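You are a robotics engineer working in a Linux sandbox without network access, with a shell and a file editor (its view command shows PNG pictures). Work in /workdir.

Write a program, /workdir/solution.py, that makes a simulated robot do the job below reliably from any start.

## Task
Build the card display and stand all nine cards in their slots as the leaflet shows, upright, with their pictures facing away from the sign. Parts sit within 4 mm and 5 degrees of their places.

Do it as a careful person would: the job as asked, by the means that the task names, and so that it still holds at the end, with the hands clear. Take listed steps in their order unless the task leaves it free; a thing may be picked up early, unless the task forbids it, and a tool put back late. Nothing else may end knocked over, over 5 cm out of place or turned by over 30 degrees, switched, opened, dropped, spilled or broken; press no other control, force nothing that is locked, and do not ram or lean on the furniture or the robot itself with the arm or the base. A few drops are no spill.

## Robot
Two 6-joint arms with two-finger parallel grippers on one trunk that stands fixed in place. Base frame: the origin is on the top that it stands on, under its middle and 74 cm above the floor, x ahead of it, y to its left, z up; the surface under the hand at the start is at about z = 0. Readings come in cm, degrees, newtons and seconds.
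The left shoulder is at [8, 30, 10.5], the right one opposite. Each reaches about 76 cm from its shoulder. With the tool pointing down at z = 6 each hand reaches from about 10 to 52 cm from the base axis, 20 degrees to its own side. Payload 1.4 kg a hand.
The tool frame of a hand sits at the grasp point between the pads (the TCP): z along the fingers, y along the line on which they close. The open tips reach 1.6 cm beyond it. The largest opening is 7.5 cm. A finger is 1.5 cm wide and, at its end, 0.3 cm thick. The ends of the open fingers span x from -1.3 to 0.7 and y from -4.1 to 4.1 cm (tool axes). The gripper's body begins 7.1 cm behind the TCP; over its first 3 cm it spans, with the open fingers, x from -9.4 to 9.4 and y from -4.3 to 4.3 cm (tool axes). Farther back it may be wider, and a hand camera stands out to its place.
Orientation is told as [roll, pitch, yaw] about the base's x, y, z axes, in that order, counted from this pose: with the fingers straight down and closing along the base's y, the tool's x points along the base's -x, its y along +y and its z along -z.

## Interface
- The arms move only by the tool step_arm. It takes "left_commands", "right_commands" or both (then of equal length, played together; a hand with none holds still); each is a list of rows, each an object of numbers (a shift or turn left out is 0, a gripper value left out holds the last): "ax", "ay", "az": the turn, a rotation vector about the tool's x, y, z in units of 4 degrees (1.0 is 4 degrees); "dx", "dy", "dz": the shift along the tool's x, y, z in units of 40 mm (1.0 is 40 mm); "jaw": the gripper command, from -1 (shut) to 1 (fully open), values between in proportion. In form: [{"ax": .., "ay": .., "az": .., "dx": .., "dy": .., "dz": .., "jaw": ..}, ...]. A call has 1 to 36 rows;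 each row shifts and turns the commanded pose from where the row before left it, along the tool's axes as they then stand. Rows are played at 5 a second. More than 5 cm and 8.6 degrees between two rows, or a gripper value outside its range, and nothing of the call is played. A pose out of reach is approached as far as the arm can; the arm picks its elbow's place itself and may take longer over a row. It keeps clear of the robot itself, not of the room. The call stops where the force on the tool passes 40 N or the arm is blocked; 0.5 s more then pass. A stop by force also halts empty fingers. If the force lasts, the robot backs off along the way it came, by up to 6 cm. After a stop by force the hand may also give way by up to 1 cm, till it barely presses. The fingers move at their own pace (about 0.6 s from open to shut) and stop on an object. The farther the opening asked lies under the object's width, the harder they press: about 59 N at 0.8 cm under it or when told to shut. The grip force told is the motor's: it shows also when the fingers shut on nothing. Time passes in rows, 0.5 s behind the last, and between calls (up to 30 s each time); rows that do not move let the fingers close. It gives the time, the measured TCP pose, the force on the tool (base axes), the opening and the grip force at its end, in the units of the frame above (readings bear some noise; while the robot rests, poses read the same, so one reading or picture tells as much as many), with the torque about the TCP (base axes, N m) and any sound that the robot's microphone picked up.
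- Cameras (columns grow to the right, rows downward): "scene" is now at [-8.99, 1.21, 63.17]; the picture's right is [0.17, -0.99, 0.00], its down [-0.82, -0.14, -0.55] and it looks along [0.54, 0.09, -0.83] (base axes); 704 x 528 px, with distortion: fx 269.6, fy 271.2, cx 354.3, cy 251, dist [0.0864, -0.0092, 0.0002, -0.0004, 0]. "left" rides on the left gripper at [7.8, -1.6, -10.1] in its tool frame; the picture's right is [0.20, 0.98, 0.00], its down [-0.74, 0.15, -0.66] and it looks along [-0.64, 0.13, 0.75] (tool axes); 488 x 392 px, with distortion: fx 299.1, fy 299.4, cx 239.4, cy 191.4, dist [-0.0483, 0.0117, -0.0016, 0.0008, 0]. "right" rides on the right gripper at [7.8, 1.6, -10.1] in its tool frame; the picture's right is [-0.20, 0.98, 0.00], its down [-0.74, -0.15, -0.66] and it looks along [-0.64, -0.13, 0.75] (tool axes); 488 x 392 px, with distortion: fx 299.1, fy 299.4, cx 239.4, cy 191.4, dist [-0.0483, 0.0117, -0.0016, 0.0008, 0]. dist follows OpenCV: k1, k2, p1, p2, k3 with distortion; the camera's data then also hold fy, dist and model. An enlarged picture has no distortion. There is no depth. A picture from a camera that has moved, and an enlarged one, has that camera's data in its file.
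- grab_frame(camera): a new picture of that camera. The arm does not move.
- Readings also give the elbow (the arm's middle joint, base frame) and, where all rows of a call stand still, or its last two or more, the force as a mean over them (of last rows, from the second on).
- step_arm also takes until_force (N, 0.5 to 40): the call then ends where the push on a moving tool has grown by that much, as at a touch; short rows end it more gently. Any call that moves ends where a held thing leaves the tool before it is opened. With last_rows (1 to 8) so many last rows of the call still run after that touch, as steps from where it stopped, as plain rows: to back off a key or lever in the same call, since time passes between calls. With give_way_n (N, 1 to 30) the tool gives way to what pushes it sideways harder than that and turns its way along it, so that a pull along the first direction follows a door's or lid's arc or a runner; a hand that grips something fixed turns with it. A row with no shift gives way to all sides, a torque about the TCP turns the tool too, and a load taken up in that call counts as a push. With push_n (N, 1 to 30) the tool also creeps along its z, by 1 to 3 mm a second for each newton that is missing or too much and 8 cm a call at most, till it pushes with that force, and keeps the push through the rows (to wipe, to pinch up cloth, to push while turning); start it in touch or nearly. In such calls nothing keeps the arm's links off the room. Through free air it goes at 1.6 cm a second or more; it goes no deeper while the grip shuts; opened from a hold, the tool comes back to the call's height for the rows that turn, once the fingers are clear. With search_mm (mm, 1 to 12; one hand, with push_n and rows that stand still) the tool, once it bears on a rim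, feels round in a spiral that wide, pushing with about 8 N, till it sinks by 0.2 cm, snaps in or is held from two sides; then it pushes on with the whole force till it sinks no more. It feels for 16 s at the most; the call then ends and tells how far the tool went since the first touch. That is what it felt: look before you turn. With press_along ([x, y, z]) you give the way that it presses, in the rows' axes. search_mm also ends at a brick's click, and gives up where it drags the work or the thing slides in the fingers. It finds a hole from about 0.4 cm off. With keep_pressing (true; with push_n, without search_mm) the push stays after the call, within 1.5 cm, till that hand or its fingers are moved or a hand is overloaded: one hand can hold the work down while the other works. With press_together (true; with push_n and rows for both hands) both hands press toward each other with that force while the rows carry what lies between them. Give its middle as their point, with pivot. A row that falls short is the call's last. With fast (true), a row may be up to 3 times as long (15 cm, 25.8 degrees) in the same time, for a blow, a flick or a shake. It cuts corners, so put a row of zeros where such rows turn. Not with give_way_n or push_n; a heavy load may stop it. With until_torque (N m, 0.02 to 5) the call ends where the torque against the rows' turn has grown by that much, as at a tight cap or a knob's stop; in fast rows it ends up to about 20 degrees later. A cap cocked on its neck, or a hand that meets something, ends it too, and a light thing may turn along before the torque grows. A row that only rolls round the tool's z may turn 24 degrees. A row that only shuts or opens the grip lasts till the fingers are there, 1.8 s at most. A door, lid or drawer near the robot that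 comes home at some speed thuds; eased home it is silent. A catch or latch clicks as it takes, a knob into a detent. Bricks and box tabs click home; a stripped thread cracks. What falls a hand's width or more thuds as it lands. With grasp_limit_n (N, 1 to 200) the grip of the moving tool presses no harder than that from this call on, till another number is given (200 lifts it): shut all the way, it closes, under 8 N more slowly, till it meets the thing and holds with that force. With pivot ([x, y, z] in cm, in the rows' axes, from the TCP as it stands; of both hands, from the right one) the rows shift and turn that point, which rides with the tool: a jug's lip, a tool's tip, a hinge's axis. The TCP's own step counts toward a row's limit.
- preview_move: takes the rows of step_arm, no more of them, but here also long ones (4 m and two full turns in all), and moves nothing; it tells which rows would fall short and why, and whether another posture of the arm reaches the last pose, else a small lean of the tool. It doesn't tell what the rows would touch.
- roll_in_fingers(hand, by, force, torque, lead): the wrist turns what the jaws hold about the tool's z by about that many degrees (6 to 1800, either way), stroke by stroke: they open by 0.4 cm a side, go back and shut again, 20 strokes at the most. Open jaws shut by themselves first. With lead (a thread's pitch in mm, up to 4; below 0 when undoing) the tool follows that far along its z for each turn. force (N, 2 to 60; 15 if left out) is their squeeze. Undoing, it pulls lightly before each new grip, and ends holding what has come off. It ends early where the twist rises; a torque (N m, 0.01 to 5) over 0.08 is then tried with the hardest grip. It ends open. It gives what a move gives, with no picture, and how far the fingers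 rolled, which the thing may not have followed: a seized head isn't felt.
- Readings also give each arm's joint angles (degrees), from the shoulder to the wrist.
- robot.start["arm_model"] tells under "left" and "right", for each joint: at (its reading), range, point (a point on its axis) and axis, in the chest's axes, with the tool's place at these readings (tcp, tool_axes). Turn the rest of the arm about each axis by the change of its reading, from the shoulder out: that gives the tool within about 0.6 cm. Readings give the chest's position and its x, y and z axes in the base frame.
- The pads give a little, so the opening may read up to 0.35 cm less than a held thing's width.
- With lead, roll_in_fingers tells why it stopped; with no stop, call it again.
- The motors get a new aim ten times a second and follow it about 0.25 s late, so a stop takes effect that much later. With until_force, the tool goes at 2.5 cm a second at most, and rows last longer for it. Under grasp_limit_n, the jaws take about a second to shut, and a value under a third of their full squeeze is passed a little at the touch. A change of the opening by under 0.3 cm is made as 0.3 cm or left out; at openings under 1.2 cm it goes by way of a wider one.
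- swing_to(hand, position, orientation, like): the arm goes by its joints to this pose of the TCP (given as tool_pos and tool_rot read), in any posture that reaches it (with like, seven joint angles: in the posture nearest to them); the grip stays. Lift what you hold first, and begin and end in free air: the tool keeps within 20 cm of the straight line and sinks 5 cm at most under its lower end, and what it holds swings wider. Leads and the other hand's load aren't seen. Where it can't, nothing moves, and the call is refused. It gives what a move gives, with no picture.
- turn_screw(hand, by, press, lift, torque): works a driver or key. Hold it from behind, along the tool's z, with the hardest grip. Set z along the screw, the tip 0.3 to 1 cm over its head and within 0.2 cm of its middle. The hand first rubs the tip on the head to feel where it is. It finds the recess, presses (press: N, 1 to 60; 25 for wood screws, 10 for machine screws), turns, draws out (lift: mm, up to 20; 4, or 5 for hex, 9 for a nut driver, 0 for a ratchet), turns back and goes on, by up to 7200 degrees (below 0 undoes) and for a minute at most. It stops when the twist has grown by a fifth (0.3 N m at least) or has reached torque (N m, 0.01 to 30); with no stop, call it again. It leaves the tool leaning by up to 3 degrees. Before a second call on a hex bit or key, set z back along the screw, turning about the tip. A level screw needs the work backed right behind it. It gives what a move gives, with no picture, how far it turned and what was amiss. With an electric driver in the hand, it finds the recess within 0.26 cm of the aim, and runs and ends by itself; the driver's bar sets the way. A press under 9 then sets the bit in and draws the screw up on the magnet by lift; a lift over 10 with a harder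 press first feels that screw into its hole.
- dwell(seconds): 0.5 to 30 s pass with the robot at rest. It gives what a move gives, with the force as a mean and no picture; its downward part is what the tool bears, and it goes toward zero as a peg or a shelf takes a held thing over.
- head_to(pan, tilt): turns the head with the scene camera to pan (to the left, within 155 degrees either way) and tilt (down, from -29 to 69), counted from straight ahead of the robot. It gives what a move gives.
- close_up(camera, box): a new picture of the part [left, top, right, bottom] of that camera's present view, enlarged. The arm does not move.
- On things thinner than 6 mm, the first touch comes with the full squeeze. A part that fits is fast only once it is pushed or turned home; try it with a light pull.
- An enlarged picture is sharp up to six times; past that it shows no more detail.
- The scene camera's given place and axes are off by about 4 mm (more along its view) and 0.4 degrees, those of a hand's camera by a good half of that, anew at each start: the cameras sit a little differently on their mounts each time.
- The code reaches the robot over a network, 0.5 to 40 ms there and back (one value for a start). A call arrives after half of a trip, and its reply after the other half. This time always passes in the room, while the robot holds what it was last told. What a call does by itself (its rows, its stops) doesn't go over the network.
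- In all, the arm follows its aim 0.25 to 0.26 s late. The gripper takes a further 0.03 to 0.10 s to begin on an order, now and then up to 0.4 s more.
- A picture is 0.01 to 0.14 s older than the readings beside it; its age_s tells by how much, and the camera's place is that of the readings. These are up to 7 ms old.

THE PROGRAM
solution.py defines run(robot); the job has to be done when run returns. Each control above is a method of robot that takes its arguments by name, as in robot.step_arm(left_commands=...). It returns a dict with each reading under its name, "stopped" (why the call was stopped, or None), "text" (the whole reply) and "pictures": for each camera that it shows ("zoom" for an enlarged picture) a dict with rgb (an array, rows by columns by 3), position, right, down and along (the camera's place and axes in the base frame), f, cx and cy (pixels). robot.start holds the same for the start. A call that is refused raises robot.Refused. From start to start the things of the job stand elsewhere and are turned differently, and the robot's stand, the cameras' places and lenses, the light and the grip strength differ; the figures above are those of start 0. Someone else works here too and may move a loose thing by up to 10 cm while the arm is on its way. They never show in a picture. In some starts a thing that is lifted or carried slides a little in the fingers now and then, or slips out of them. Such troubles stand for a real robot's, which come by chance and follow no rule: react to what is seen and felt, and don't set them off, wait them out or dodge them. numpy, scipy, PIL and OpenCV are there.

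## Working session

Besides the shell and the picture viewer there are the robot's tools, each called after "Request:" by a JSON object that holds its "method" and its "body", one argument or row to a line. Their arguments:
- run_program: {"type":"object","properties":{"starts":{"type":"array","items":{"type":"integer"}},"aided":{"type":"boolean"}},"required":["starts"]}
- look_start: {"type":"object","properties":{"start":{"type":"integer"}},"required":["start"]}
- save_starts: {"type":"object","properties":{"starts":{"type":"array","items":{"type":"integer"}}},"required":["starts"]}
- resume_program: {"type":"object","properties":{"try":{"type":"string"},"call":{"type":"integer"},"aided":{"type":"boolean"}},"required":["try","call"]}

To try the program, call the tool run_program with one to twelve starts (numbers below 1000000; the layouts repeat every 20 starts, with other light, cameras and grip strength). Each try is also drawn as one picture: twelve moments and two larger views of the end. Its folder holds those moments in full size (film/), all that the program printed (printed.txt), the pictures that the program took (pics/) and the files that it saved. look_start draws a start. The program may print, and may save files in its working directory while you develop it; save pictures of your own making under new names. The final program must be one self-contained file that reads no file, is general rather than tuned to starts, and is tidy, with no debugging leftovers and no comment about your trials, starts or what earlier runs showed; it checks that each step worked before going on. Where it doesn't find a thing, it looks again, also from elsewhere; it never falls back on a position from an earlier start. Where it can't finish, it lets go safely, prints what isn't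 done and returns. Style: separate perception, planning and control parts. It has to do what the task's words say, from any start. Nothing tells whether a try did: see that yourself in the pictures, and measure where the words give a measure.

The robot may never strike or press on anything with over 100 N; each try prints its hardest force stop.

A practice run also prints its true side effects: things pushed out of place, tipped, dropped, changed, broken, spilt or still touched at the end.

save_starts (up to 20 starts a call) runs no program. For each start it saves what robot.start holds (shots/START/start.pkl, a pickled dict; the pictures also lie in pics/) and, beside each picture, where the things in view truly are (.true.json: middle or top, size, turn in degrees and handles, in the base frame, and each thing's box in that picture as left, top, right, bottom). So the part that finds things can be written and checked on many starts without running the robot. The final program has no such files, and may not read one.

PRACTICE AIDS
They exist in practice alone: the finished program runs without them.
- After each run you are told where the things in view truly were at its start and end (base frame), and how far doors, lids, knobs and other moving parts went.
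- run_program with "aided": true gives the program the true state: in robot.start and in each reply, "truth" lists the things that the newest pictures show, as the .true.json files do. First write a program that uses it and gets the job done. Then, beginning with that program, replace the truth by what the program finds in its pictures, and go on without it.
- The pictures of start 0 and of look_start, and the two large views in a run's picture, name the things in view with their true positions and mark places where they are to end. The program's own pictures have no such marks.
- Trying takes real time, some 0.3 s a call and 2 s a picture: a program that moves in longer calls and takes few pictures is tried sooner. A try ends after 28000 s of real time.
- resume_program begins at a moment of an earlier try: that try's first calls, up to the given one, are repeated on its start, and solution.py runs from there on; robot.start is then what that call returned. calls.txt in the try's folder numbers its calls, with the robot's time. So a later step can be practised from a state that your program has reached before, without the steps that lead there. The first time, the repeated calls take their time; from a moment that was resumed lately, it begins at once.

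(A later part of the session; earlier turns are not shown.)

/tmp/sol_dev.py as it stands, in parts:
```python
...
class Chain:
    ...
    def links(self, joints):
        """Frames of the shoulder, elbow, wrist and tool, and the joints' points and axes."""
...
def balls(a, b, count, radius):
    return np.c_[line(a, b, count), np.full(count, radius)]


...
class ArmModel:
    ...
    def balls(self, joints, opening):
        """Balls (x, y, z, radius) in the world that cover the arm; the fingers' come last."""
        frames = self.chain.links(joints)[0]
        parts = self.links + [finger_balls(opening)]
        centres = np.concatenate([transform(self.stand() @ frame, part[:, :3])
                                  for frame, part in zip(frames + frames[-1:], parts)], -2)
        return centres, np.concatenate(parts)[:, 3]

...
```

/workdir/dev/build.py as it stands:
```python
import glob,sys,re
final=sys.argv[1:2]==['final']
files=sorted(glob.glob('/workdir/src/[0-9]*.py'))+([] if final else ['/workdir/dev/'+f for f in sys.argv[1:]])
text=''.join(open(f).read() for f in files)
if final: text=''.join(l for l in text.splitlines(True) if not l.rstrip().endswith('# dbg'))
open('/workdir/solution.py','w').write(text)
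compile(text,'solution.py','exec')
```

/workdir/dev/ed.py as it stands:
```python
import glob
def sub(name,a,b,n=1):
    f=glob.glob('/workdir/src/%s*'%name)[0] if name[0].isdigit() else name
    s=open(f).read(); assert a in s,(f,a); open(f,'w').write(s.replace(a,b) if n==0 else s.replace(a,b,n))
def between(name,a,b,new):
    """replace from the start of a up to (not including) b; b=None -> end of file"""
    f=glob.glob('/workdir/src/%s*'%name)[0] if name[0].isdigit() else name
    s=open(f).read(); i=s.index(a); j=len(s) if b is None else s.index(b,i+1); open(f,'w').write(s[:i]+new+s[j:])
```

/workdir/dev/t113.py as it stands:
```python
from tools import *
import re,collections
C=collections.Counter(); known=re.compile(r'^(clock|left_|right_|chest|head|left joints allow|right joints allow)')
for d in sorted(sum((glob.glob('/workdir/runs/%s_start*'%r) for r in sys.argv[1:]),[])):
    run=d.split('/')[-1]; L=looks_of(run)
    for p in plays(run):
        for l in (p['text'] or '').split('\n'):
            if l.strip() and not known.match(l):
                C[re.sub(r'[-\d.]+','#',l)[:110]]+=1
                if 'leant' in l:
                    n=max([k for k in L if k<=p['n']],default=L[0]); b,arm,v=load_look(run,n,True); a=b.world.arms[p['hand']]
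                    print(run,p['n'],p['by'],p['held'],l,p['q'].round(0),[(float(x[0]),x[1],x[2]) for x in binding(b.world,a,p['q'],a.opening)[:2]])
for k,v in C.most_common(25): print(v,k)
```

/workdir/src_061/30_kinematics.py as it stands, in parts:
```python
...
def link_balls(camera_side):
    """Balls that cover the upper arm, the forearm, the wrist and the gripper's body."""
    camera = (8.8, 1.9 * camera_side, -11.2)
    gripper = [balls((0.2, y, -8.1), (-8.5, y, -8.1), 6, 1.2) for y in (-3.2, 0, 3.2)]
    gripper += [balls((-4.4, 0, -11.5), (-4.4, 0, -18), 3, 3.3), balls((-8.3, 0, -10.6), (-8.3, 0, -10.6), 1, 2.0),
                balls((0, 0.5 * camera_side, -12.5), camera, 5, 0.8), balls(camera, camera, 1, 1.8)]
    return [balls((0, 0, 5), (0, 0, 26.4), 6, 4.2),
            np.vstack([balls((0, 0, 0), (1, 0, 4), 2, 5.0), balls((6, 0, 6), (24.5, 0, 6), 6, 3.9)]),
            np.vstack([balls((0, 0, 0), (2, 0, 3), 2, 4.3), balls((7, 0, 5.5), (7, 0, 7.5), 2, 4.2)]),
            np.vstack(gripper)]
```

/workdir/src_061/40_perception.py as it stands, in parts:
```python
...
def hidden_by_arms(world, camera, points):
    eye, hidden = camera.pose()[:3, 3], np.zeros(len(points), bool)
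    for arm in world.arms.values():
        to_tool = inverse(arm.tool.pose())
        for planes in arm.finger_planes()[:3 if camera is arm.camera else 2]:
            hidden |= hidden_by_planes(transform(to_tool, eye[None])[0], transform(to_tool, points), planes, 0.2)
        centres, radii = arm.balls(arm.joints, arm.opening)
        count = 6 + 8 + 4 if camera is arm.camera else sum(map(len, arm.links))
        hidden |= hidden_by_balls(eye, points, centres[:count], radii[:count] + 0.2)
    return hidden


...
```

```bash
cd /workdir/dev; cp -r ../src ../src_062; cat > e18.py <<'EOF'
from ed import *
sub('30','''            np.vstack([balls((0, 0, 0), (1, 0, 4), 2, 5.0), balls((6, 0, 6), (24.5, 0, 6), 6, 3.9)]),
''','''            np.vstack([balls((0, 0, 0), (1, 0, 4), 2, 5.0), balls((0, -3.6, 0), (0, 3.6, 0), 2, 3.2),
                       balls((6, 0, 6), (24.5, 0, 6), 6, 3.9)]),
''')
sub('40','count = 6 + 8 + 4 if camera is arm.camera else sum(map(len, arm.links))','count = sum(map(len, arm.links[:-1] if camera is arm.camera else arm.links))')
EOF
python3 e18.py; grep -n "links\b" ../src/*.py | cut -c1-170; python3 build.py x_common.py x_a.py
```

```text
../src/30_kinematics.py:24:    """An arm's links and joints. All methods take stacks."""
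../src/30_kinematics.py:49:    def links(self, joints):
../src/30_kinematics.py:68:        return self.links(joints)[0][-1]
../src/30_kinematics.py:93:        frames, points, axes = self.links(joints)
../src/40_perception.py:49:        _, points, axes = self.arm.chain.links(self.arm.joints)
../src/40_perception.py:68:        self.links = link_balls(np.sign(self.given_camera[1, 3]))
../src/40_perception.py:130:        frames = self.chain.links(joints)[0]
../src/40_perception.py:131:        parts = self.links + [finger_balls(opening)]
../src/40_perception.py:378:        count = sum(map(len, arm.links[:-1] if camera is arm.camera else arm.links))
../src/50_planning.py:32:        count = sum(map(len, arm.links))
../src/50_planning.py:63:        upper = len(self.arm.links[0])
../src/50_planning.py:64:        hand = sum(map(len, self.arm.links[:3]))
../src/50_planning.py:218:        body = arm.links[-1]
../src/50_planning.py:288:        self.balls = np.vstack([arm.links[-1], finger_balls(opening), wrist])
../src/50_planning.py:467:        links = sum(map(len, arm.links[:3]))
../src/50_planning.py:468:        gaps = np.linalg.norm(centres[:, :links, None] - others, axis=-1) - radii[:links, None] - other_radii
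../src/50_planning.py:469:        return gaps.min() > 2.5 and box_distances(transform(inverse(where), centres[0, :links]), part.shape.boxes,
../src/50_planning.py:538:    upper = len(arm.links[0])
```

Request:
{"method": "run_program", "body": {
  "starts": [156,159,150,152,155,147,148,160,161,162,149,157]
}}

```text
start 156: the program ran to its end; ended at 2143 s after 1142 calls; force stops 0; side effects: none; picture: runs/064_start156/film.png
truly, at the start (base frame, cm): display base middle [41.9, -10.9, 2.5], turned 132.0 degrees; stepped side middle [22.6, 22.3, 6.2], turned 135.0 degrees; sign post middle [10.3, 9.4, 10.5], turned 135.0 degrees; stepped side middle [19.7, 25.1, 6.2], turned 135.0 degrees; sign post middle [10.5, 15.6, 10.5], turned 135.0 degrees; display sign middle [59.7, -22.9, 2.8], turned -133.0 degrees; card shelf middle [73.7, -36.0, 1.3], turned -133.0 degrees; red tree card middle [24.7, 15.1, 5.0], turned 135.0 degrees; blue star card middle [29.1, 7.0, 5.0], turned 135.0 degrees; card shelf middle [68.8, -31.5, 1.3], turned -133.0 degrees; green heart card middle [36.7, 14.6, 5.0], turned 135.0 degrees; pink snowman card middle [28.6, 18.9, 5.0], turned 135.0 degrees; purple wreath card middle [32.9, 10.8, 5.0], turned 135.0 degrees; card shelf middle [64.0, -27.0, 1.3], turned -133.0 degrees; orange gift card middle [25.2, 3.2, 5.0], turned 135.0 degrees; teal snowflake card middle [20.9, 11.3, 5.0], turned 135.0 degrees
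truly, at the end (base frame, cm): display base middle [40.7, -13.1, 2.5], turned 58.0 degrees; stepped side middle [35.9, -24.3, 6.3], turned 58.0 degrees; sign post middle [38.7, -2.0, 12.2], turned 43.0 degrees; stepped side middle [48.5, -3.8, 6.3], turned 58.0 degrees; sign post middle [29.8, -16.4, 12.2], turned -2.0 degrees; display sign middle [34.2, -9.1, 21.9], turned 58.0 degrees; card shelf middle [38.4, -11.7, 10.8], turned -122.0 degrees; red tree card middle [42.4, -22.6, 8.7], turned 58.0 degrees; blue star card middle [46.2, -16.3, 8.7], turned 59.0 degrees; yellow bauble card middle [49.9, -10.2, 8.7], turned 58.0 degrees; card shelf middle [42.2, -14.0, 7.8], turned -121.0 degrees; pink snowman card middle [42.4, -14.0, 11.7], turned 59.0 degrees; purple wreath card middle [46.0, -7.8, 11.7], turned 59.0 degrees; card shelf middle [46.1, -16.4, 4.8], turned -122.0 degrees; orange gift card middle [34.8, -17.9, 14.7], turned 59.0 degrees; teal snowflake card middle [38.5, -11.5, 14.7], turned 58.0 degrees
undone 0 []

start 159: the program ran to its end; ended at 2022 s after 1037 calls; force stops 0; side effects: none; picture: runs/064_start159/film.png
truly, at the start (base frame, cm): display base middle [46.3, -8.0, 2.5], turned 140.0 degrees; stepped side middle [22.6, 22.3, 6.2], turned 135.0 degrees; sign post middle [10.3, 9.4, 10.5], turned 135.0 degrees; stepped side middle [19.7, 25.1, 6.2], turned 135.0 degrees; sign post middle [10.5, 15.6, 10.5], turned 135.0 degrees; display sign middle [59.8, -23.7, 2.8], turned -135.0 degrees; card shelf middle [73.3, -37.3, 1.3], turned -135.0 degrees; red tree card middle [24.7, 15.1, 5.0], turned 135.0 degrees; blue star card middle [29.1, 7.0, 5.0], turned 135.0 degrees; yellow bauble card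 middle [17.1, 7.5, 5.0], turned 135.0 degrees; card shelf middle [68.7, -32.6, 1.3], turned -135.0 degrees; green heart card middle [36.7, 14.6, 5.0], turned 135.0 degrees; pink snowman card middle [28.6, 18.9, 5.0], turned 135.0 degrees; purple wreath card middle [32.9, 10.8, 5.0], turned 135.0 degrees; card shelf middle [64.0, -27.9, 1.3], turned -135.0 degrees; orange gift card middle [25.2, 3.2, 5.0], turned 135.0 degrees
truly, at the end (base frame, cm): display base middle [40.6, -14.4, 2.5], turned 56.0 degrees; stepped side middle [35.3, -25.3, 6.3], turned 56.0 degrees; sign post middle [39.2, -3.1, 12.2], turned 41.0 degrees; stepped side middle [48.8, -5.4, 6.3], turned 56.0 degrees; sign post middle [29.6, -17.1, 12.2], turned -5.0 degrees; display sign middle [34.3, -10.1, 21.9], turned 56.0 degrees; card shelf middle [38.4, -12.8, 10.8], turned -124.0 degrees; red tree card middle [41.7, -23.9, 8.7], turned 56.0 degrees; blue star card middle [45.9, -17.8, 8.7], turned 55.0 degrees; yellow bauble card middle [49.9, -11.9, 8.7], turned 56.0 degrees; card shelf middle [42.1, -15.3, 7.8], turned -124.0 degrees; green heart card middle [38.0, -21.3, 11.7], turned 55.0 degrees; pink snowman card middle [42.2, -15.2, 11.7], turned 56.0 degrees; purple wreath card middle [46.3, -9.2, 11.7], turned 55.0 degrees; card shelf middle [45.8, -17.9, 4.8], turned -124.0 degrees; orange gift card middle [34.3, -18.7, 14.7], turned 55.0 degrees
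undone 0 []

start 150: the program ran to its end; ended at 1881 s after 975 calls; force stops 0; side effects: none; picture: runs/064_start150/film.png
truly, at the start (base frame, cm): display base middle [42.6, -9.6, 2.5], turned 130.0 degrees; stepped side middle [22.6, 22.3, 6.2], turned 135.0 degrees; sign post middle [10.3, 9.4, 10.5], turned 135.0 degrees; stepped side middle [19.7, 25.1, 6.2], turned 135.0 degrees; sign post middle [10.5, 15.6, 10.5], turned 135.0 degrees; display sign middle [61.5, -22.4, 2.8], turned -142.0 degrees; card shelf middle [73.4, -37.5, 1.3], turned -142.0 degrees; red tree card middle [24.7, 15.1, 5.0], turned 135.0 degrees; blue star card middle [29.1, 7.0, 5.0], turned 135.0 degrees; yellow bauble card middle [17.1, 7.5, 5.0], turned 135.0 degrees; card shelf middle [69.3, -32.3, 1.3], turned -142.0 degrees; green heart card middle [36.7, 14.6, 5.0], turned 135.0 degrees; pink snowman card middle [28.6, 18.9, 5.0], turned 135.0 degrees; purple wreath card middle [32.9, 10.8, 5.0], turned 135.0 degrees; card shelf middle [65.2, -27.1, 1.3], turned -142.0 degrees; orange gift card middle [25.2, 3.2, 5.0], turned 135.0 degrees
truly, at the end (base frame, cm): display base middle [40.4, -15.5, 2.5], turned 53.0 degrees; stepped side middle [48.9, -6.9, 6.3], turned 53.0 degrees; sign post middle [39.3, -4.2, 12.2], turned 38.0 degrees; stepped side middle [34.6, -26.2, 6.3], turned 53.0 degrees; sign post middle [29.2, -17.8, 12.2], turned 82.0 degrees; display sign middle [34.2, -11.0, 21.9], turned 53.0 degrees; card shelf middle [38.2, -13.8, 10.8], turned -126.0 degrees; red tree card middle [41.2, -25.0, 8.7], turned 54.0 degrees; blue star card middle [45.5, -19.2, 8.7], turned 54.0 degrees; yellow bauble card middle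 [49.8, -13.3, 8.7], turned 54.0 degrees; card shelf middle [41.8, -16.5, 7.8], turned -126.0 degrees; green heart card middle [37.6, -22.3, 11.7], turned 54.0 degrees; pink snowman card middle [41.9, -16.4, 11.7], turned 54.0 degrees; purple wreath card middle [46.3, -10.6, 11.7], turned 54.0 degrees; card shelf middle [45.5, -19.2, 4.8], turned -126.0 degrees; orange gift card middle [33.9, -19.7, 14.7], turned 54.0 degrees
undone 0 []

start 152: the program ran to its end; ended at 2249 s after 1203 calls; force stops 0; side effects: none; picture: runs/064_start152/film.png
truly, at the start (base frame, cm): display base middle [46.7, -8.4, 2.5], turned 138.0 degrees; stepped side middle [23.1, 22.0, 6.2], turned 137.0 degrees; sign post middle [11.2, 8.7, 10.5], turned 137.0 degrees; stepped side middle [20.1, 24.8, 6.2], turned 137.0 degrees; sign post middle [11.3, 15.0, 10.5], turned 137.0 degrees; display sign middle [62.1, -22.9, 2.8], turned -136.0 degrees; card shelf middle [75.5, -36.7, 1.3], turned -136.0 degrees; red tree card middle [25.5, 15.0, 5.0], turned 137.0 degrees; blue star card middle [30.1, 7.0, 5.0], turned 137.0 degrees; yellow bauble card middle [18.1, 7.1, 5.0], turned 137.0 degrees; card shelf middle [70.9, -32.0, 1.3], turned -136.0 degrees; green heart card middle [37.5, 14.9, 5.0], turned 137.0 degrees; pink snowman card middle [29.2, 18.9, 5.0], turned 137.0 degrees; purple wreath card middle [33.8, 10.9, 5.0], turned 137.0 degrees; card shelf middle [66.3, -27.2, 1.3], turned -136.0 degrees; orange gift card middle [26.4, 3.0, 5.0], turned 137.0 degrees
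truly, at the end (base frame, cm): display base middle [40.0, -13.7, 2.5], turned 54.0 degrees; stepped side middle [48.4, -5.0, 6.3], turned 54.0 degrees; sign post middle [38.8, -2.4, 12.2], turned 38.0 degrees; stepped side middle [34.4, -24.5, 6.3], turned 54.0 degrees; sign post middle [28.8, -16.2, 12.2], turned 22.0 degrees; display sign middle [33.8, -9.2, 21.9], turned 54.0 degrees; card shelf middle [37.8, -12.0, 10.8], turned -126.0 degrees; red tree card middle [41.0, -23.1, 8.7], turned 54.0 degrees; blue star card middle [45.3, -17.2, 8.7], turned 54.0 degrees; yellow bauble card middle [49.3, -11.2, 8.7], turned 54.0 degrees; card shelf middle [41.5, -14.7, 7.8], turned -126.0 degrees; green heart card middle [37.3, -20.5, 11.7], turned 54.0 degrees; pink snowman card middle [41.5, -14.7, 11.7], turned 54.0 degrees; purple wreath card middle [45.8, -8.7, 11.7], turned 54.0 degrees; card shelf middle [45.2, -17.3, 4.8], turned -126.0 degrees; orange gift card middle [33.5, -17.9, 14.7], turned 54.0 degrees
undone 0 []

start 155: the program ran to its end; ended at 2207 s after 1193 calls; force stops 0; side effects: none; picture: runs/064_start155/film.png
truly, at the start (base frame, cm): display base middle [43.2, -10.4, 2.5], turned 127.0 degrees; stepped side middle [22.6, 22.3, 6.2], turned 135.0 degrees; sign post middle [10.3, 9.4, 10.5], turned 135.0 degrees; stepped side middle [19.7, 25.1, 6.2], turned 135.0 degrees; sign post middle [10.5, 15.6, 10.5], turned 135.0 degrees; display sign middle [61.4, -24.2, 2.8], turned -137.0 degrees; card shelf middle [74.5, -38.2, 1.3], turned -137.0 degrees; red tree card middle [24.7, 15.1, 5.0], turned 135.0 degrees; blue star card middle [29.1, 7.0, 5.0], turned 135.0 degrees; yellow bauble card middle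 [17.1, 7.5, 5.0], turned 135.0 degrees; card shelf middle [70.0, -33.4, 1.3], turned -137.0 degrees; green heart card middle [36.7, 14.6, 5.0], turned 135.0 degrees; pink snowman card middle [28.6, 18.9, 5.0], turned 135.0 degrees; purple wreath card middle [32.9, 10.8, 5.0], turned 135.0 degrees; card shelf middle [65.5, -28.6, 1.3], turned -137.0 degrees; orange gift card middle [25.2, 3.2, 5.0], turned 135.0 degrees
truly, at the end (base frame, cm): display base middle [40.7, -16.2, 2.5], turned 52.0 degrees; stepped side middle [34.8, -26.7, 6.3], turned 52.0 degrees; sign post middle [39.9, -4.8, 12.2], turned 37.0 degrees; stepped side middle [49.4, -7.7, 6.3], turned 52.0 degrees; sign post middle [29.5, -18.3, 12.2], turned 85.0 degrees; display sign middle [34.6, -11.5, 21.9], turned 52.0 degrees; card shelf middle [38.6, -14.4, 10.8], turned -127.0 degrees; blue star card middle [45.7, -19.9, 8.7], turned 52.0 degrees; yellow bauble card middle [50.2, -14.1, 8.7], turned 53.0 degrees; card shelf middle [42.2, -17.2, 7.8], turned -128.0 degrees; green heart card middle [37.9, -23.0, 11.7], turned 52.0 degrees; pink snowman card middle [42.2, -17.2, 11.7], turned 52.0 degrees; purple wreath card middle [46.7, -11.4, 11.7], turned 52.0 degrees; card shelf middle [45.7, -19.9, 4.8], turned -128.0 degrees; orange gift card middle [34.2, -20.1, 14.7], turned 53.0 degrees; teal snowflake card middle [38.7, -14.4, 14.7], turned 53.0 degrees
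undone 0 []

start 147: the program ran to its end; ended at 2325 s after 1243 calls; force stops 0; side effects: none; picture: runs/064_start147/film.png
truly, at the start (base frame, cm): display base middle [45.6, -6.1, 2.5], turned 59.0 degrees; stepped side middle [22.6, 22.3, 6.2], turned 135.0 degrees; sign post middle [10.3, 9.4, 10.5], turned 135.0 degrees; stepped side middle [19.7, 25.1, 6.2], turned 135.0 degrees; sign post middle [10.5, 15.6, 10.5], turned 135.0 degrees; display sign middle [61.1, -24.7, 2.8], turned -136.0 degrees; card shelf middle [74.5, -38.5, 1.3], turned -136.0 degrees; red tree card middle [24.7, 15.1, 5.0], turned 135.0 degrees; blue star card middle [29.1, 7.0, 5.0], turned 135.0 degrees; yellow bauble card middle [17.1, 7.5, 5.0], turned 135.0 degrees; card shelf middle [69.9, -33.7, 1.3], turned -136.0 degrees; green heart card middle [36.7, 14.6, 5.0], turned 135.0 degrees; pink snowman card middle [28.6, 18.9, 5.0], turned 135.0 degrees; purple wreath card middle [32.9, 10.8, 5.0], turned 135.0 degrees; card shelf middle [65.3, -29.0, 1.3], turned -136.0 degrees; orange gift card middle [25.2, 3.2, 5.0], turned 135.0 degrees
truly, at the end (base frame, cm): display base middle [40.7, -12.1, 2.5], turned 58.0 degrees; stepped side middle [48.6, -2.9, 6.3], turned 58.0 degrees; sign post middle [38.8, -0.8, 12.2], turned 57.0 degrees; stepped side middle [35.7, -23.1, 6.3], turned 58.0 degrees; sign post middle [29.8, -15.2, 12.2], turned 27.0 degrees; display sign middle [34.3, -8.0, 21.9], turned 58.0 degrees; card shelf middle [38.3, -10.5, 10.8], turned -122.0 degrees; red tree card middle [41.9, -21.4, 8.6], turned 58.0 degrees; blue star card middle [46.0, -15.3, 8.7], turned 57.0 degrees; yellow bauble card middle [49.8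, -9.3, 8.7], turned 58.0 degrees; card shelf middle [42.2, -12.9, 7.8], turned -123.0 degrees; green heart card middle [38.3, -19.0, 11.7], turned 58.0 degrees; pink snowman card middle [42.2, -12.9, 11.7], turned 57.0 degrees; purple wreath card middle [46.2, -6.7, 11.7], turned 58.0 degrees; card shelf middle [46.0, -15.4, 4.8], turned -122.0 degrees; orange gift card middle [34.5, -16.6, 14.7], turned 58.0 degrees
undone 0 []

start 148: the program ran to its end; ended at 2191 s after 1216 calls; force stops 0; side effects: none; picture: runs/064_start148/film.png
truly, at the start (base frame, cm): display base middle [43.1, -10.7, 2.5], turned 129.0 degrees; stepped side middle [22.6, 22.3, 6.2], turned 135.0 degrees; sign post middle [10.3, 9.4, 10.5], turned 135.0 degrees; stepped side middle [19.7, 25.1, 6.2], turned 135.0 degrees; sign post middle [10.5, 15.6, 10.5], turned 135.0 degrees; display sign middle [58.7, -24.0, 2.8], turned -135.0 degrees; card shelf middle [72.3, -37.5, 1.3], turned -135.0 degrees; red tree card middle [24.7, 15.1, 5.0], turned 135.0 degrees; blue star card middle [29.1, 7.0, 5.0], turned 135.0 degrees; yellow bauble card middle [17.1, 7.5, 5.0], turned 135.0 degrees; card shelf middle [67.7, -32.9, 1.3], turned -135.0 degrees; green heart card middle [36.7, 14.6, 5.0], turned 135.0 degrees; pink snowman card middle [28.6, 18.9, 5.0], turned 135.0 degrees; purple wreath card middle [32.9, 10.8, 5.0], turned 135.0 degrees; card shelf middle [63.0, -28.2, 1.3], turned -135.0 degrees; orange gift card middle [25.2, 3.2, 5.0], turned 135.0 degrees
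truly, at the end (base frame, cm): display base middle [40.2, -12.2, 2.5], turned 58.0 degrees; stepped side middle [48.1, -3.0, 6.3], turned 58.0 degrees; sign post middle [38.3, -1.0, 12.2], turned 54.0 degrees; stepped side middle [35.3, -23.3, 6.3], turned 58.0 degrees; sign post middle [29.2, -15.3, 12.2], turned 13.0 degrees; display sign middle [33.7, -8.2, 21.9], turned 58.0 degrees; card shelf middle [38.0, -10.7, 10.8], turned -122.0 degrees; red tree card middle [41.6, -21.8, 8.7], turned 58.0 degrees; blue star card middle [45.5, -15.6, 8.7], turned 58.0 degrees; yellow bauble card middle [49.4, -9.4, 8.7], turned 58.0 degrees; card shelf middle [41.7, -13.1, 7.8], turned -122.0 degrees; green heart card middle [37.8, -19.3, 11.7], turned 57.0 degrees; pink snowman card middle [41.7, -13.0, 11.7], turned 58.0 degrees; purple wreath card middle [45.6, -6.8, 11.7], turned 58.0 degrees; card shelf middle [45.5, -15.5, 4.8], turned -122.0 degrees; orange gift card middle [34.1, -16.8, 14.7], turned 58.0 degrees
undone 0 []

start 160: the program ran to its end; ended at 2187 s after 1198 calls; force stops 0; side effects: none; picture: runs/064_start160/film.png
truly, at the start (base frame, cm): display base middle [45.8, -7.0, 2.5], turned -123.0 degrees; stepped side middle [22.7, 22.2, 6.2], turned 135.0 degrees; sign post middle [10.5, 9.3, 10.5], turned 135.0 degrees; stepped side middle [19.9, 25.1, 6.2], turned 135.0 degrees; sign post middle [10.7, 15.6, 10.5], turned 135.0 degrees; display sign middle [61.2, -25.2, 2.8], turned -127.0 degrees; card shelf middle [76.5, -36.7, 1.3], turned -127.0 degrees; red tree card middle [24.9, 15.1, 5.0], turned 135.0 degrees; blue star card middle [29.3, 7.0, 5.0], turned 135.0 degrees; yellow bauble card middle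 [17.3, 7.4, 5.0], turned 135.0 degrees; card shelf middle [71.3, -32.8, 1.3], turned -127.0 degrees; green heart card middle [36.9, 14.7, 5.0], turned 135.0 degrees; pink snowman card middle [28.8, 18.9, 5.0], turned 135.0 degrees; purple wreath card middle [33.1, 10.8, 5.0], turned 135.0 degrees; card shelf middle [66.0, -28.8, 1.3], turned -127.0 degrees; orange gift card middle [25.5, 3.2, 5.0], turned 135.0 degrees
truly, at the end (base frame, cm): display base middle [41.3, -15.9, 2.5], turned 51.0 degrees; stepped side middle [35.1, -26.2, 6.3], turned 51.0 degrees; sign post middle [40.8, -4.5, 12.2], turned 38.0 degrees; stepped side middle [50.2, -7.6, 6.3], turned 51.0 degrees; sign post middle [30.1, -17.6, 12.2], turned 21.0 degrees; display sign middle [35.4, -11.0, 21.9], turned 51.0 degrees; card shelf middle [39.1, -14.0, 10.8], turned -129.0 degrees; red tree card middle [41.6, -25.4, 8.7], turned 51.0 degrees; blue star card middle [46.2, -19.6, 8.7], turned 51.0 degrees; yellow bauble card middle [50.6, -14.1, 8.7], turned 51.0 degrees; card shelf middle [42.6, -16.9, 7.8], turned -129.0 degrees; green heart card middle [38.2, -22.5, 11.7], turned 51.0 degrees; pink snowman card middle [42.7, -16.8, 11.7], turned 51.0 degrees; purple wreath card middle [47.3, -11.1, 11.7], turned 51.0 degrees; card shelf middle [46.1, -19.7, 4.8], turned -129.0 degrees; orange gift card middle [34.4, -19.5, 14.7], turned 51.0 degrees
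undone 0 []

start 161: the program ran to its end; ended at 2087 s after 1114 calls; force stops 0; side effects: none; picture: runs/064_start161/film.png
truly, at the start (base frame, cm): display base middle [43.4, -8.4, 2.5], turned 133.0 degrees; stepped side middle [22.6, 22.3, 6.2], turned 135.0 degrees; sign post middle [10.3, 9.4, 10.5], turned 135.0 degrees; stepped side middle [19.7, 25.1, 6.2], turned 135.0 degrees; sign post middle [10.5, 15.6, 10.5], turned 135.0 degrees; display sign middle [61.3, -20.8, 2.8], turned -138.0 degrees; card shelf middle [74.3, -35.0, 1.3], turned -138.0 degrees; red tree card middle [24.7, 15.1, 5.0], turned 135.0 degrees; blue star card middle [29.1, 7.0, 5.0], turned 135.0 degrees; yellow bauble card middle [17.1, 7.5, 5.0], turned 135.0 degrees; card shelf middle [69.8, -30.1, 1.3], turned -138.0 degrees; green heart card middle [36.7, 14.6, 5.0], turned 135.0 degrees; pink snowman card middle [28.6, 18.9, 5.0], turned 135.0 degrees; purple wreath card middle [32.9, 10.8, 5.0], turned 135.0 degrees; card shelf middle [65.4, -25.2, 1.3], turned -138.0 degrees; orange gift card middle [25.2, 3.2, 5.0], turned 135.0 degrees
truly, at the end (base frame, cm): display base middle [40.3, -14.4, 2.5], turned 54.0 degrees; stepped side middle [34.6, -25.1, 6.3], turned 54.0 degrees; sign post middle [39.2, -3.1, 12.2], turned 34.0 degrees; stepped side middle [48.8, -5.7, 6.3], turned 54.0 degrees; sign post middle [29.1, -16.8, 12.2], turned 20.0 degrees; display sign middle [34.1, -9.9, 21.9], turned 54.0 degrees; card shelf middle [38.1, -12.8, 10.8], turned -126.0 degrees; red tree card middle [41.1, -24.1, 8.7], turned 54.0 degrees; blue star card middle [45.3, -18.1, 8.7], turned 54.0 degrees; yellow bauble card middle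 [49.5, -12.3, 8.7], turned 54.0 degrees; card shelf middle [41.7, -15.4, 7.8], turned -126.0 degrees; green heart card middle [37.4, -21.2, 11.7], turned 54.0 degrees; pink snowman card middle [41.8, -15.3, 11.7], turned 54.0 degrees; purple wreath card middle [46.0, -9.5, 11.7], turned 54.0 degrees; card shelf middle [45.3, -18.1, 4.8], turned -126.0 degrees; orange gift card middle [33.7, -18.8, 14.7], turned 54.0 degrees
undone 0 []

start 162: the program ran to its end; ended at 2032 s after 1000 calls; force stops 0; side effects: none; picture: runs/064_start162/film.png
truly, at the start (base frame, cm): display base middle [42.0, -10.4, 2.5], turned 139.0 degrees; stepped side middle [22.6, 22.3, 6.2], turned 135.0 degrees; sign post middle [10.3, 9.4, 10.5], turned 135.0 degrees; stepped side middle [19.7, 25.1, 6.2], turned 135.0 degrees; sign post middle [10.5, 15.6, 10.5], turned 135.0 degrees; display sign middle [61.3, -21.2, 2.8], turned -140.0 degrees; card shelf middle [73.7, -35.9, 1.3], turned -140.0 degrees; red tree card middle [24.7, 15.1, 5.0], turned 135.0 degrees; blue star card middle [29.1, 7.0, 5.0], turned 135.0 degrees; yellow bauble card middle [17.1, 7.5, 5.0], turned 135.0 degrees; card shelf middle [69.4, -30.8, 1.3], turned -140.0 degrees; green heart card middle [36.7, 14.6, 5.0], turned 135.0 degrees; pink snowman card middle [28.6, 18.9, 5.0], turned 135.0 degrees; purple wreath card middle [32.9, 10.8, 5.0], turned 135.0 degrees; card shelf middle [65.2, -25.8, 1.3], turned -140.0 degrees; orange gift card middle [25.2, 3.2, 5.0], turned 135.0 degrees
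truly, at the end (base frame, cm): display base middle [40.5, -15.7, 2.5], turned 53.0 degrees; stepped side middle [49.2, -7.1, 6.3], turned 53.0 degrees; sign post middle [39.6, -4.3, 12.2], turned 37.0 degrees; stepped side middle [34.7, -26.3, 6.3], turned 53.0 degrees; sign post middle [29.4, -17.9, 12.2], turned 82.0 degrees; display sign middle [34.5, -11.1, 21.9], turned 53.0 degrees; card shelf middle [38.4, -14.0, 10.8], turned -127.0 degrees; red tree card middle [41.1, -25.3, 8.7], turned 53.0 degrees; blue star card middle [45.5, -19.4, 8.7], turned 53.0 degrees; yellow bauble card middle [49.9, -13.6, 8.7], turned 53.0 degrees; card shelf middle [42.0, -16.7, 7.8], turned -127.0 degrees; green heart card middle [37.6, -22.5, 11.7], turned 53.0 degrees; pink snowman card middle [42.1, -16.7, 11.7], turned 53.0 degrees; purple wreath card middle [46.4, -11.0, 11.7], turned 53.0 degrees; card shelf middle [45.5, -19.4, 4.8], turned -127.0 degrees; orange gift card middle [33.9, -19.6, 14.7], turned 53.0 degrees
undone 0 []

start 149: the program ran to its end; ended at 1949 s after 1071 calls; force stops 0; side effects: none; picture: runs/064_start149/film.png
truly, at the start (base frame, cm): display base middle [46.9, -6.6, 2.5], turned 58.0 degrees; stepped side middle [23.1, 22.0, 6.2], turned 138.0 degrees; sign post middle [11.5, 8.5, 10.5], turned 138.0 degrees; stepped side middle [20.2, 24.7, 6.2], turned 138.0 degrees; sign post middle [11.5, 14.7, 10.5], turned 138.0 degrees; display sign middle [62.1, -22.3, 2.8], turned -143.0 degrees; card shelf middle [73.7, -37.6, 1.3], turned -143.0 degrees; red tree card middle [25.7, 14.9, 5.0], turned 138.0 degrees; blue star card middle [30.4, 7.0, 5.0], turned 138.0 degrees; yellow bauble card middle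 [18.4, 6.9, 5.0], turned 138.0 degrees; card shelf middle [69.7, -32.3, 1.3], turned -143.0 degrees; green heart card middle [37.6, 15.1, 5.0], turned 138.0 degrees; pink snowman card middle [29.3, 19.0, 5.0], turned 138.0 degrees; purple wreath card middle [34.0, 11.1, 5.0], turned 138.0 degrees; card shelf middle [65.7, -27.1, 1.3], turned -143.0 degrees; orange gift card middle [26.8, 3.0, 5.0], turned 138.0 degrees
truly, at the end (base frame, cm): display base middle [40.8, -16.3, 2.5], turned 51.0 degrees; stepped side middle [49.7, -8.0, 6.3], turned 51.0 degrees; sign post middle [40.2, -4.9, 12.2], turned 39.0 degrees; stepped side middle [34.7, -26.7, 6.3], turned 51.0 degrees; sign post middle [29.6, -18.2, 12.2], turned 20.0 degrees; display sign middle [34.9, -11.6, 21.9], turned 51.0 degrees; card shelf middle [38.7, -14.6, 10.8], turned -128.0 degrees; red tree card middle [41.1, -26.0, 8.7], turned 52.0 degrees; blue star card middle [45.7, -20.2, 8.7], turned 52.0 degrees; yellow bauble card middle [50.2, -14.4, 8.7], turned 52.0 degrees; card shelf middle [42.2, -17.4, 7.8], turned -128.0 degrees; green heart card middle [37.7, -23.2, 11.7], turned 52.0 degrees; pink snowman card middle [42.3, -17.5, 11.7], turned 52.0 degrees; purple wreath card middle [46.8, -11.7, 11.7], turned 52.0 degrees; card shelf middle [45.7, -20.2, 4.8], turned -128.0 degrees; orange gift card middle [34.1, -20.4, 14.7], turned 52.0 degrees
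undone 0 []

start 157: the program ran to its end; ended at 2087 s after 1079 calls; force stops 0; side effects: none; picture: runs/064_start157/film.png
truly, at the start (base frame, cm): display base middle [43.8, -11.6, 2.5], turned 134.0 degrees; stepped side middle [24.0, 21.7, 6.2], turned 132.0 degrees; sign post middle [11.1, 9.4, 10.5], turned 132.0 degrees; stepped side middle [21.3, 24.7, 6.2], turned 132.0 degrees; sign post middle [11.7, 15.6, 10.5], turned 132.0 degrees; display sign middle [59.5, -23.4, 2.8], turned -135.0 degrees; card shelf middle [73.1, -36.9, 1.3], turned -135.0 degrees; red tree card middle [25.8, 14.5, 5.0], turned 132.0 degrees; blue star card middle [29.8, 6.1, 5.0], turned 132.0 degrees; yellow bauble card middle [17.8, 7.2, 5.0], turned 132.0 degrees; card shelf middle [68.4, -32.3, 1.3], turned -135.0 degrees; green heart card middle [37.8, 13.4, 5.0], turned 132.0 degrees; pink snowman card middle [29.8, 18.1, 5.0], turned 132.0 degrees; purple wreath card middle [33.8, 9.8, 5.0], turned 132.0 degrees; card shelf middle [63.7, -27.6, 1.3], turned -135.0 degrees; orange gift card middle [25.8, 2.5, 5.0], turned 132.0 degrees
truly, at the end (base frame, cm): display base middle [40.1, -15.0, 2.5], turned 55.0 degrees; stepped side middle [34.7, -25.9, 6.3], turned 55.0 degrees; sign post middle [38.8, -3.7, 12.2], turned 39.0 degrees; stepped side middle [48.4, -6.2, 6.3], turned 55.0 degrees; sign post middle [29.0, -17.7, 12.2], turned 86.0 degrees; display sign middle [33.8, -10.7, 21.9], turned 55.0 degrees; card shelf middle [37.9, -13.4, 10.8], turned -125.0 degrees; red tree card middle [41.0, -24.7, 8.7], turned 55.0 degrees; blue star card middle [45.2, -18.7, 8.7], turned 55.0 degrees; yellow bauble card middle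 [49.3, -12.7, 8.7], turned 55.0 degrees; card shelf middle [41.6, -16.0, 7.8], turned -125.0 degrees; green heart card middle [37.5, -21.9, 11.7], turned 55.0 degrees; pink snowman card middle [41.7, -15.9, 11.7], turned 56.0 degrees; purple wreath card middle [45.8, -10.0, 11.7], turned 55.0 degrees; card shelf middle [45.2, -18.7, 4.8], turned -125.0 degrees; orange gift card middle [33.8, -19.5, 14.7], turned 56.0 degrees
undone 0 []
```

```bash
cd /workdir; grep -E "TROUBLE|!!|^found|reseat" runs/064_start*/log.txt | cut -c1-170; cd dev; python3 t98.py 064; python3 t113.py 064 2>&1 | cut -c1-250 | tail -20
```

```text
runs/064_start147/log.txt:TROUBLE Astray the base is not where it should be
runs/064_start148/log.txt:!! stopped [ -7.06  48.56  56.72  38.96  67.15 -28.31] []
runs/064_start148/log.txt:TROUBLE Stopped the right arm was stopped: stopped in row 10 (right hand): the held thing left the tool; the commanded pose is now the measured 
runs/064_start148/log.txt:found shelf [ 66.27 -30.97   0.32] [ 0. -0.  1.] 0.0 was [ 66.83 -30.94   3.96] 0.9188595900303638
runs/064_start156/log.txt:TROUBLE Trouble something is in the way at the shelf
runs/064_start156/log.txt:TROUBLE Trouble something is in the way at the shelf
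runs/064_start156/log.txt:TROUBLE Trouble the black card cannot be reached with this grip
runs/064_start161/log.txt:TROUBLE Astray the base is not where it should be
runs/064_start162/log.txt:TROUBLE Astray the side is not where it should be
064_start147 straighten 3 reseat 0 red 0.27(?) black 0.17(?) orange 0.13(?)
064_start148 straighten 2 reseat 0 teal 0.19(?) orange 0.18(?) black 0.18(?)
064_start149 straighten 2 reseat 0 teal 0.28(?) black 0.26(?) orange 0.18(?)
064_start150 straighten 1 reseat 0 green 0.20(?) purple 0.19(?) red 0.18(?)
064_start152 straighten 3 reseat 0 yellow 0.21(?) black 0.20(?) purple 0.19(?)
064_start155 straighten 6 reseat 0 green 0.30(?) orange 0.23(?) teal 0.19(?)
064_start156 straighten 1 reseat 0 orange 0.26(?) pink 0.21(?) green 0.18(?)
064_start157 straighten 2 reseat 0 teal 0.23(?) orange 0.22(?) green 0.21(?)
064_start159 straighten 1 reseat 0 pink 0.21(?) black 0.17(?) green 0.17(?)
064_start160 straighten 3 reseat 0 green 0.22(?) pink 0.18(?) orange 0.16(?)
064_start161 straighten 2 reseat 0 pink 0.19(?) red 0.19(?) yellow 0.17(?)
064_start162 straighten 3 reseat 0 orange 0.29(?) black 0.25(?) purple 0.15(?)
064_start152 341 settle<approach None the right forearm leant on something, up to 4 N [ -9.  49.  63.  40.  57. -45.] [(0.56, 'sign', 76), (0.7, 'leaflet', 8)]
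1 stopped in row # (right hand): the held thing left the tool; the commanded pose is now the measured one
1 the right forearm leant on something, up to # N
```

```bash
cd /workdir; grep -n -B9 -A6 "in the way at the shelf" runs/064_start156/log.txt | cut -c1-170; echo ----; grep -n -B4 -A5 "TROUBLE" runs/064_start147/log.txt runs/064_start161/log.txt runs/064_start162/log.txt -h | cut -c1-170; grep -n -B12 -A6 "black card cannot" runs/064_start156/log.txt | cut -c1-170
```

```text
362-  [405] look left z1.6 base 362/0.84 shelf 176/0.94 sign 84/1.00 shelf 218/0.97
363-    doubt 0.76
364-  sits middle shelf 0.97 [0.06 0.03 0.  ] [-0.16  0.07 -0.11]
365-> fill t=63
366-plan back shelf -inf []
367-rake 2 gap 0.17 slack 15.0 behind 1.95 swing 31 [-0.06  0.82 -0.57]
368-  [407] look right z1.0 shelf 71/0.92
369-    doubt 0.68
370-  approach right shelf way 20 moved [-0.01 -0.01 -0.  ] match 0.9154929577464789
371:TROUBLE Trouble something is in the way at the shelf
372-> fill t=63
373-plan back shelf -inf []
374-rake 1 gap 0.17 slack 2.6 behind 1.95 swing 31 [ 0.04  0.79 -0.61]
375-  [414] look right z1.0 shelf 114/0.97
376-    doubt 0.69
377-  approach right shelf way 20 moved [0.01 0.   0.  ] match 0.9736842105263158
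378:TROUBLE Trouble something is in the way at the shelf
379-> fill t=64
380-plan back shelf -inf []
381-leaflet stroke 153 [5.9 4.4 2.1 3.9 2.  3.5 2.2 3.1 3.9 2.2 4.7 4.7] [-0.27  0.22 -0.94]
382-   drag [  41.12  -31.72 -173.89] [  41.12  -31.66 -173.92] [-0.   -0.01  0.11] z 0.10 0.0
383-   drag [  40.79  -31.97 -173.99] [  40.78  -32.02 -173.92] [ 0.01 -0.02  0.03] z 0.07 0.0
384-   drag [  40.49  -32.39 -174.  ] [  40.44  -32.39 -173.92] [ 0.02 -0.08  0.04] z 0.14 0.0
----
41-  wall [-0.17 -0.03 -1.13]
42-  [76] look right z1.0 base 24/0.52X green tray 463/0.95
43-base at [45.7  -6.22 58.38] to [ 40.4  -12.25  57.98] 20.218546423958536
44-  [78] look right z1.0 base 71/0.36X green tray 138/0.97
45:TROUBLE Astray the base is not where it should be
46-  [82] look right z1.0 base 209/0.12X white tray 19/0.90 green tray 306/0.93
47-  [84] look right z1.0 base 218/0.21X white tray 206/0.83
48-  [86] look right z1.0 base 182/0.35X green tray 189/0.93
49-> set_base t=32
50-base at [ 42.73 -10.78  58.45] to [ 40.46 -12.28  57.91] 3.5639657632831083
--
38-  wall [-0.22  0.   -1.08]
39-  [74] look right z1.0 base 104/0.09X green tray 420/0.90
40-base at [ 43.48  -8.41 133.17] to [ 40.13 -14.65  53.63] 123.13343020872806
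41-  [76] look right z1.0 base 85/0.12X green tray 439/0.95
42:TROUBLE Astray the base is not where it should be
43-  [80] look right z1.0 base 245/0.15X white tray 132/0.76
44-  [82] look right z1.0 base 159/0.15X white tray 221/0.74
45-  [85] look right z1.0 base 157/0.09X white tray 50/0.69 green tray 368/0.94
46-> set_base t=36
47-base at [ 48.41  -5.7  134.68] to [ 40.22 -14.68  53.27] 152.35034064956693
--
92-plan right side -2.72 [('left', array([ 0. , -1. ,  5.3]), array([-0.  ,  0.5 , -0.87])), ('right', array([0. , 5.5, 8.3]), array([ 0.  , -0.67, -0.74]))]
93-> take t=32
94-    way 2.8 6
95-  [132] look right z1.0 white tray 469/0.66
96:TROUBLE Astray the side is not where it should be
97-  [136] look left z1.0 white tray 400/0.82
98-> fill t=33
99-plan right side -3.01 [('left', array([ 0. , -1. ,  5.3]), array([-0.  ,  0.67, -0.74])), ('right', array([0. , 3.5, 8.3]), array([ 0.  , -0.67, -0.74]))]
100-> take t=33
101-    way 2.8 7
822-  sits purple card 0.90 [-0.03  0.01  0.  ] [0.26 0.04 0.21]
823-> fill t=124
824-plan black card -2.43 [('right', array([0. , 0. , 8.3]), array([ 0.41,  0.  , -0.91]))]
825-> take t=124
826-    way 2.8 8
827-  [936] look right z1.0 white tray 331/0.81
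828-    doubt 0.24
829-  approach right black card way 10 moved [0. 0. 0.] match 0.765425173441569
830-  closed 0.14 of 0.24
831-  [942] look right z1.0 white tray 291/0.84 black card 60/0.76
832-  in hand black card 0.7638938973347346 [0.12 0.   0.22] [ 0.36 -2.31 -0.16]
833-checkpoint take943 943
834:TROUBLE Trouble the black card cannot be reached with this grip
835-  closed 0.14 of 0.24
836-> fill t=125
837-plan black card -5.30 [('right', array([-0.02, -0.  ,  8.63]), array([ 0.37,  0.01, -0.93])), ('left', array([2.4, 0. , 3.5]), array([-0.99, -0.  , -0.1 ])), ('right'
838-> hand_over t=125
839-    way 2.8 6
840-  [949] look right z1.0 black card 60/0.90
```

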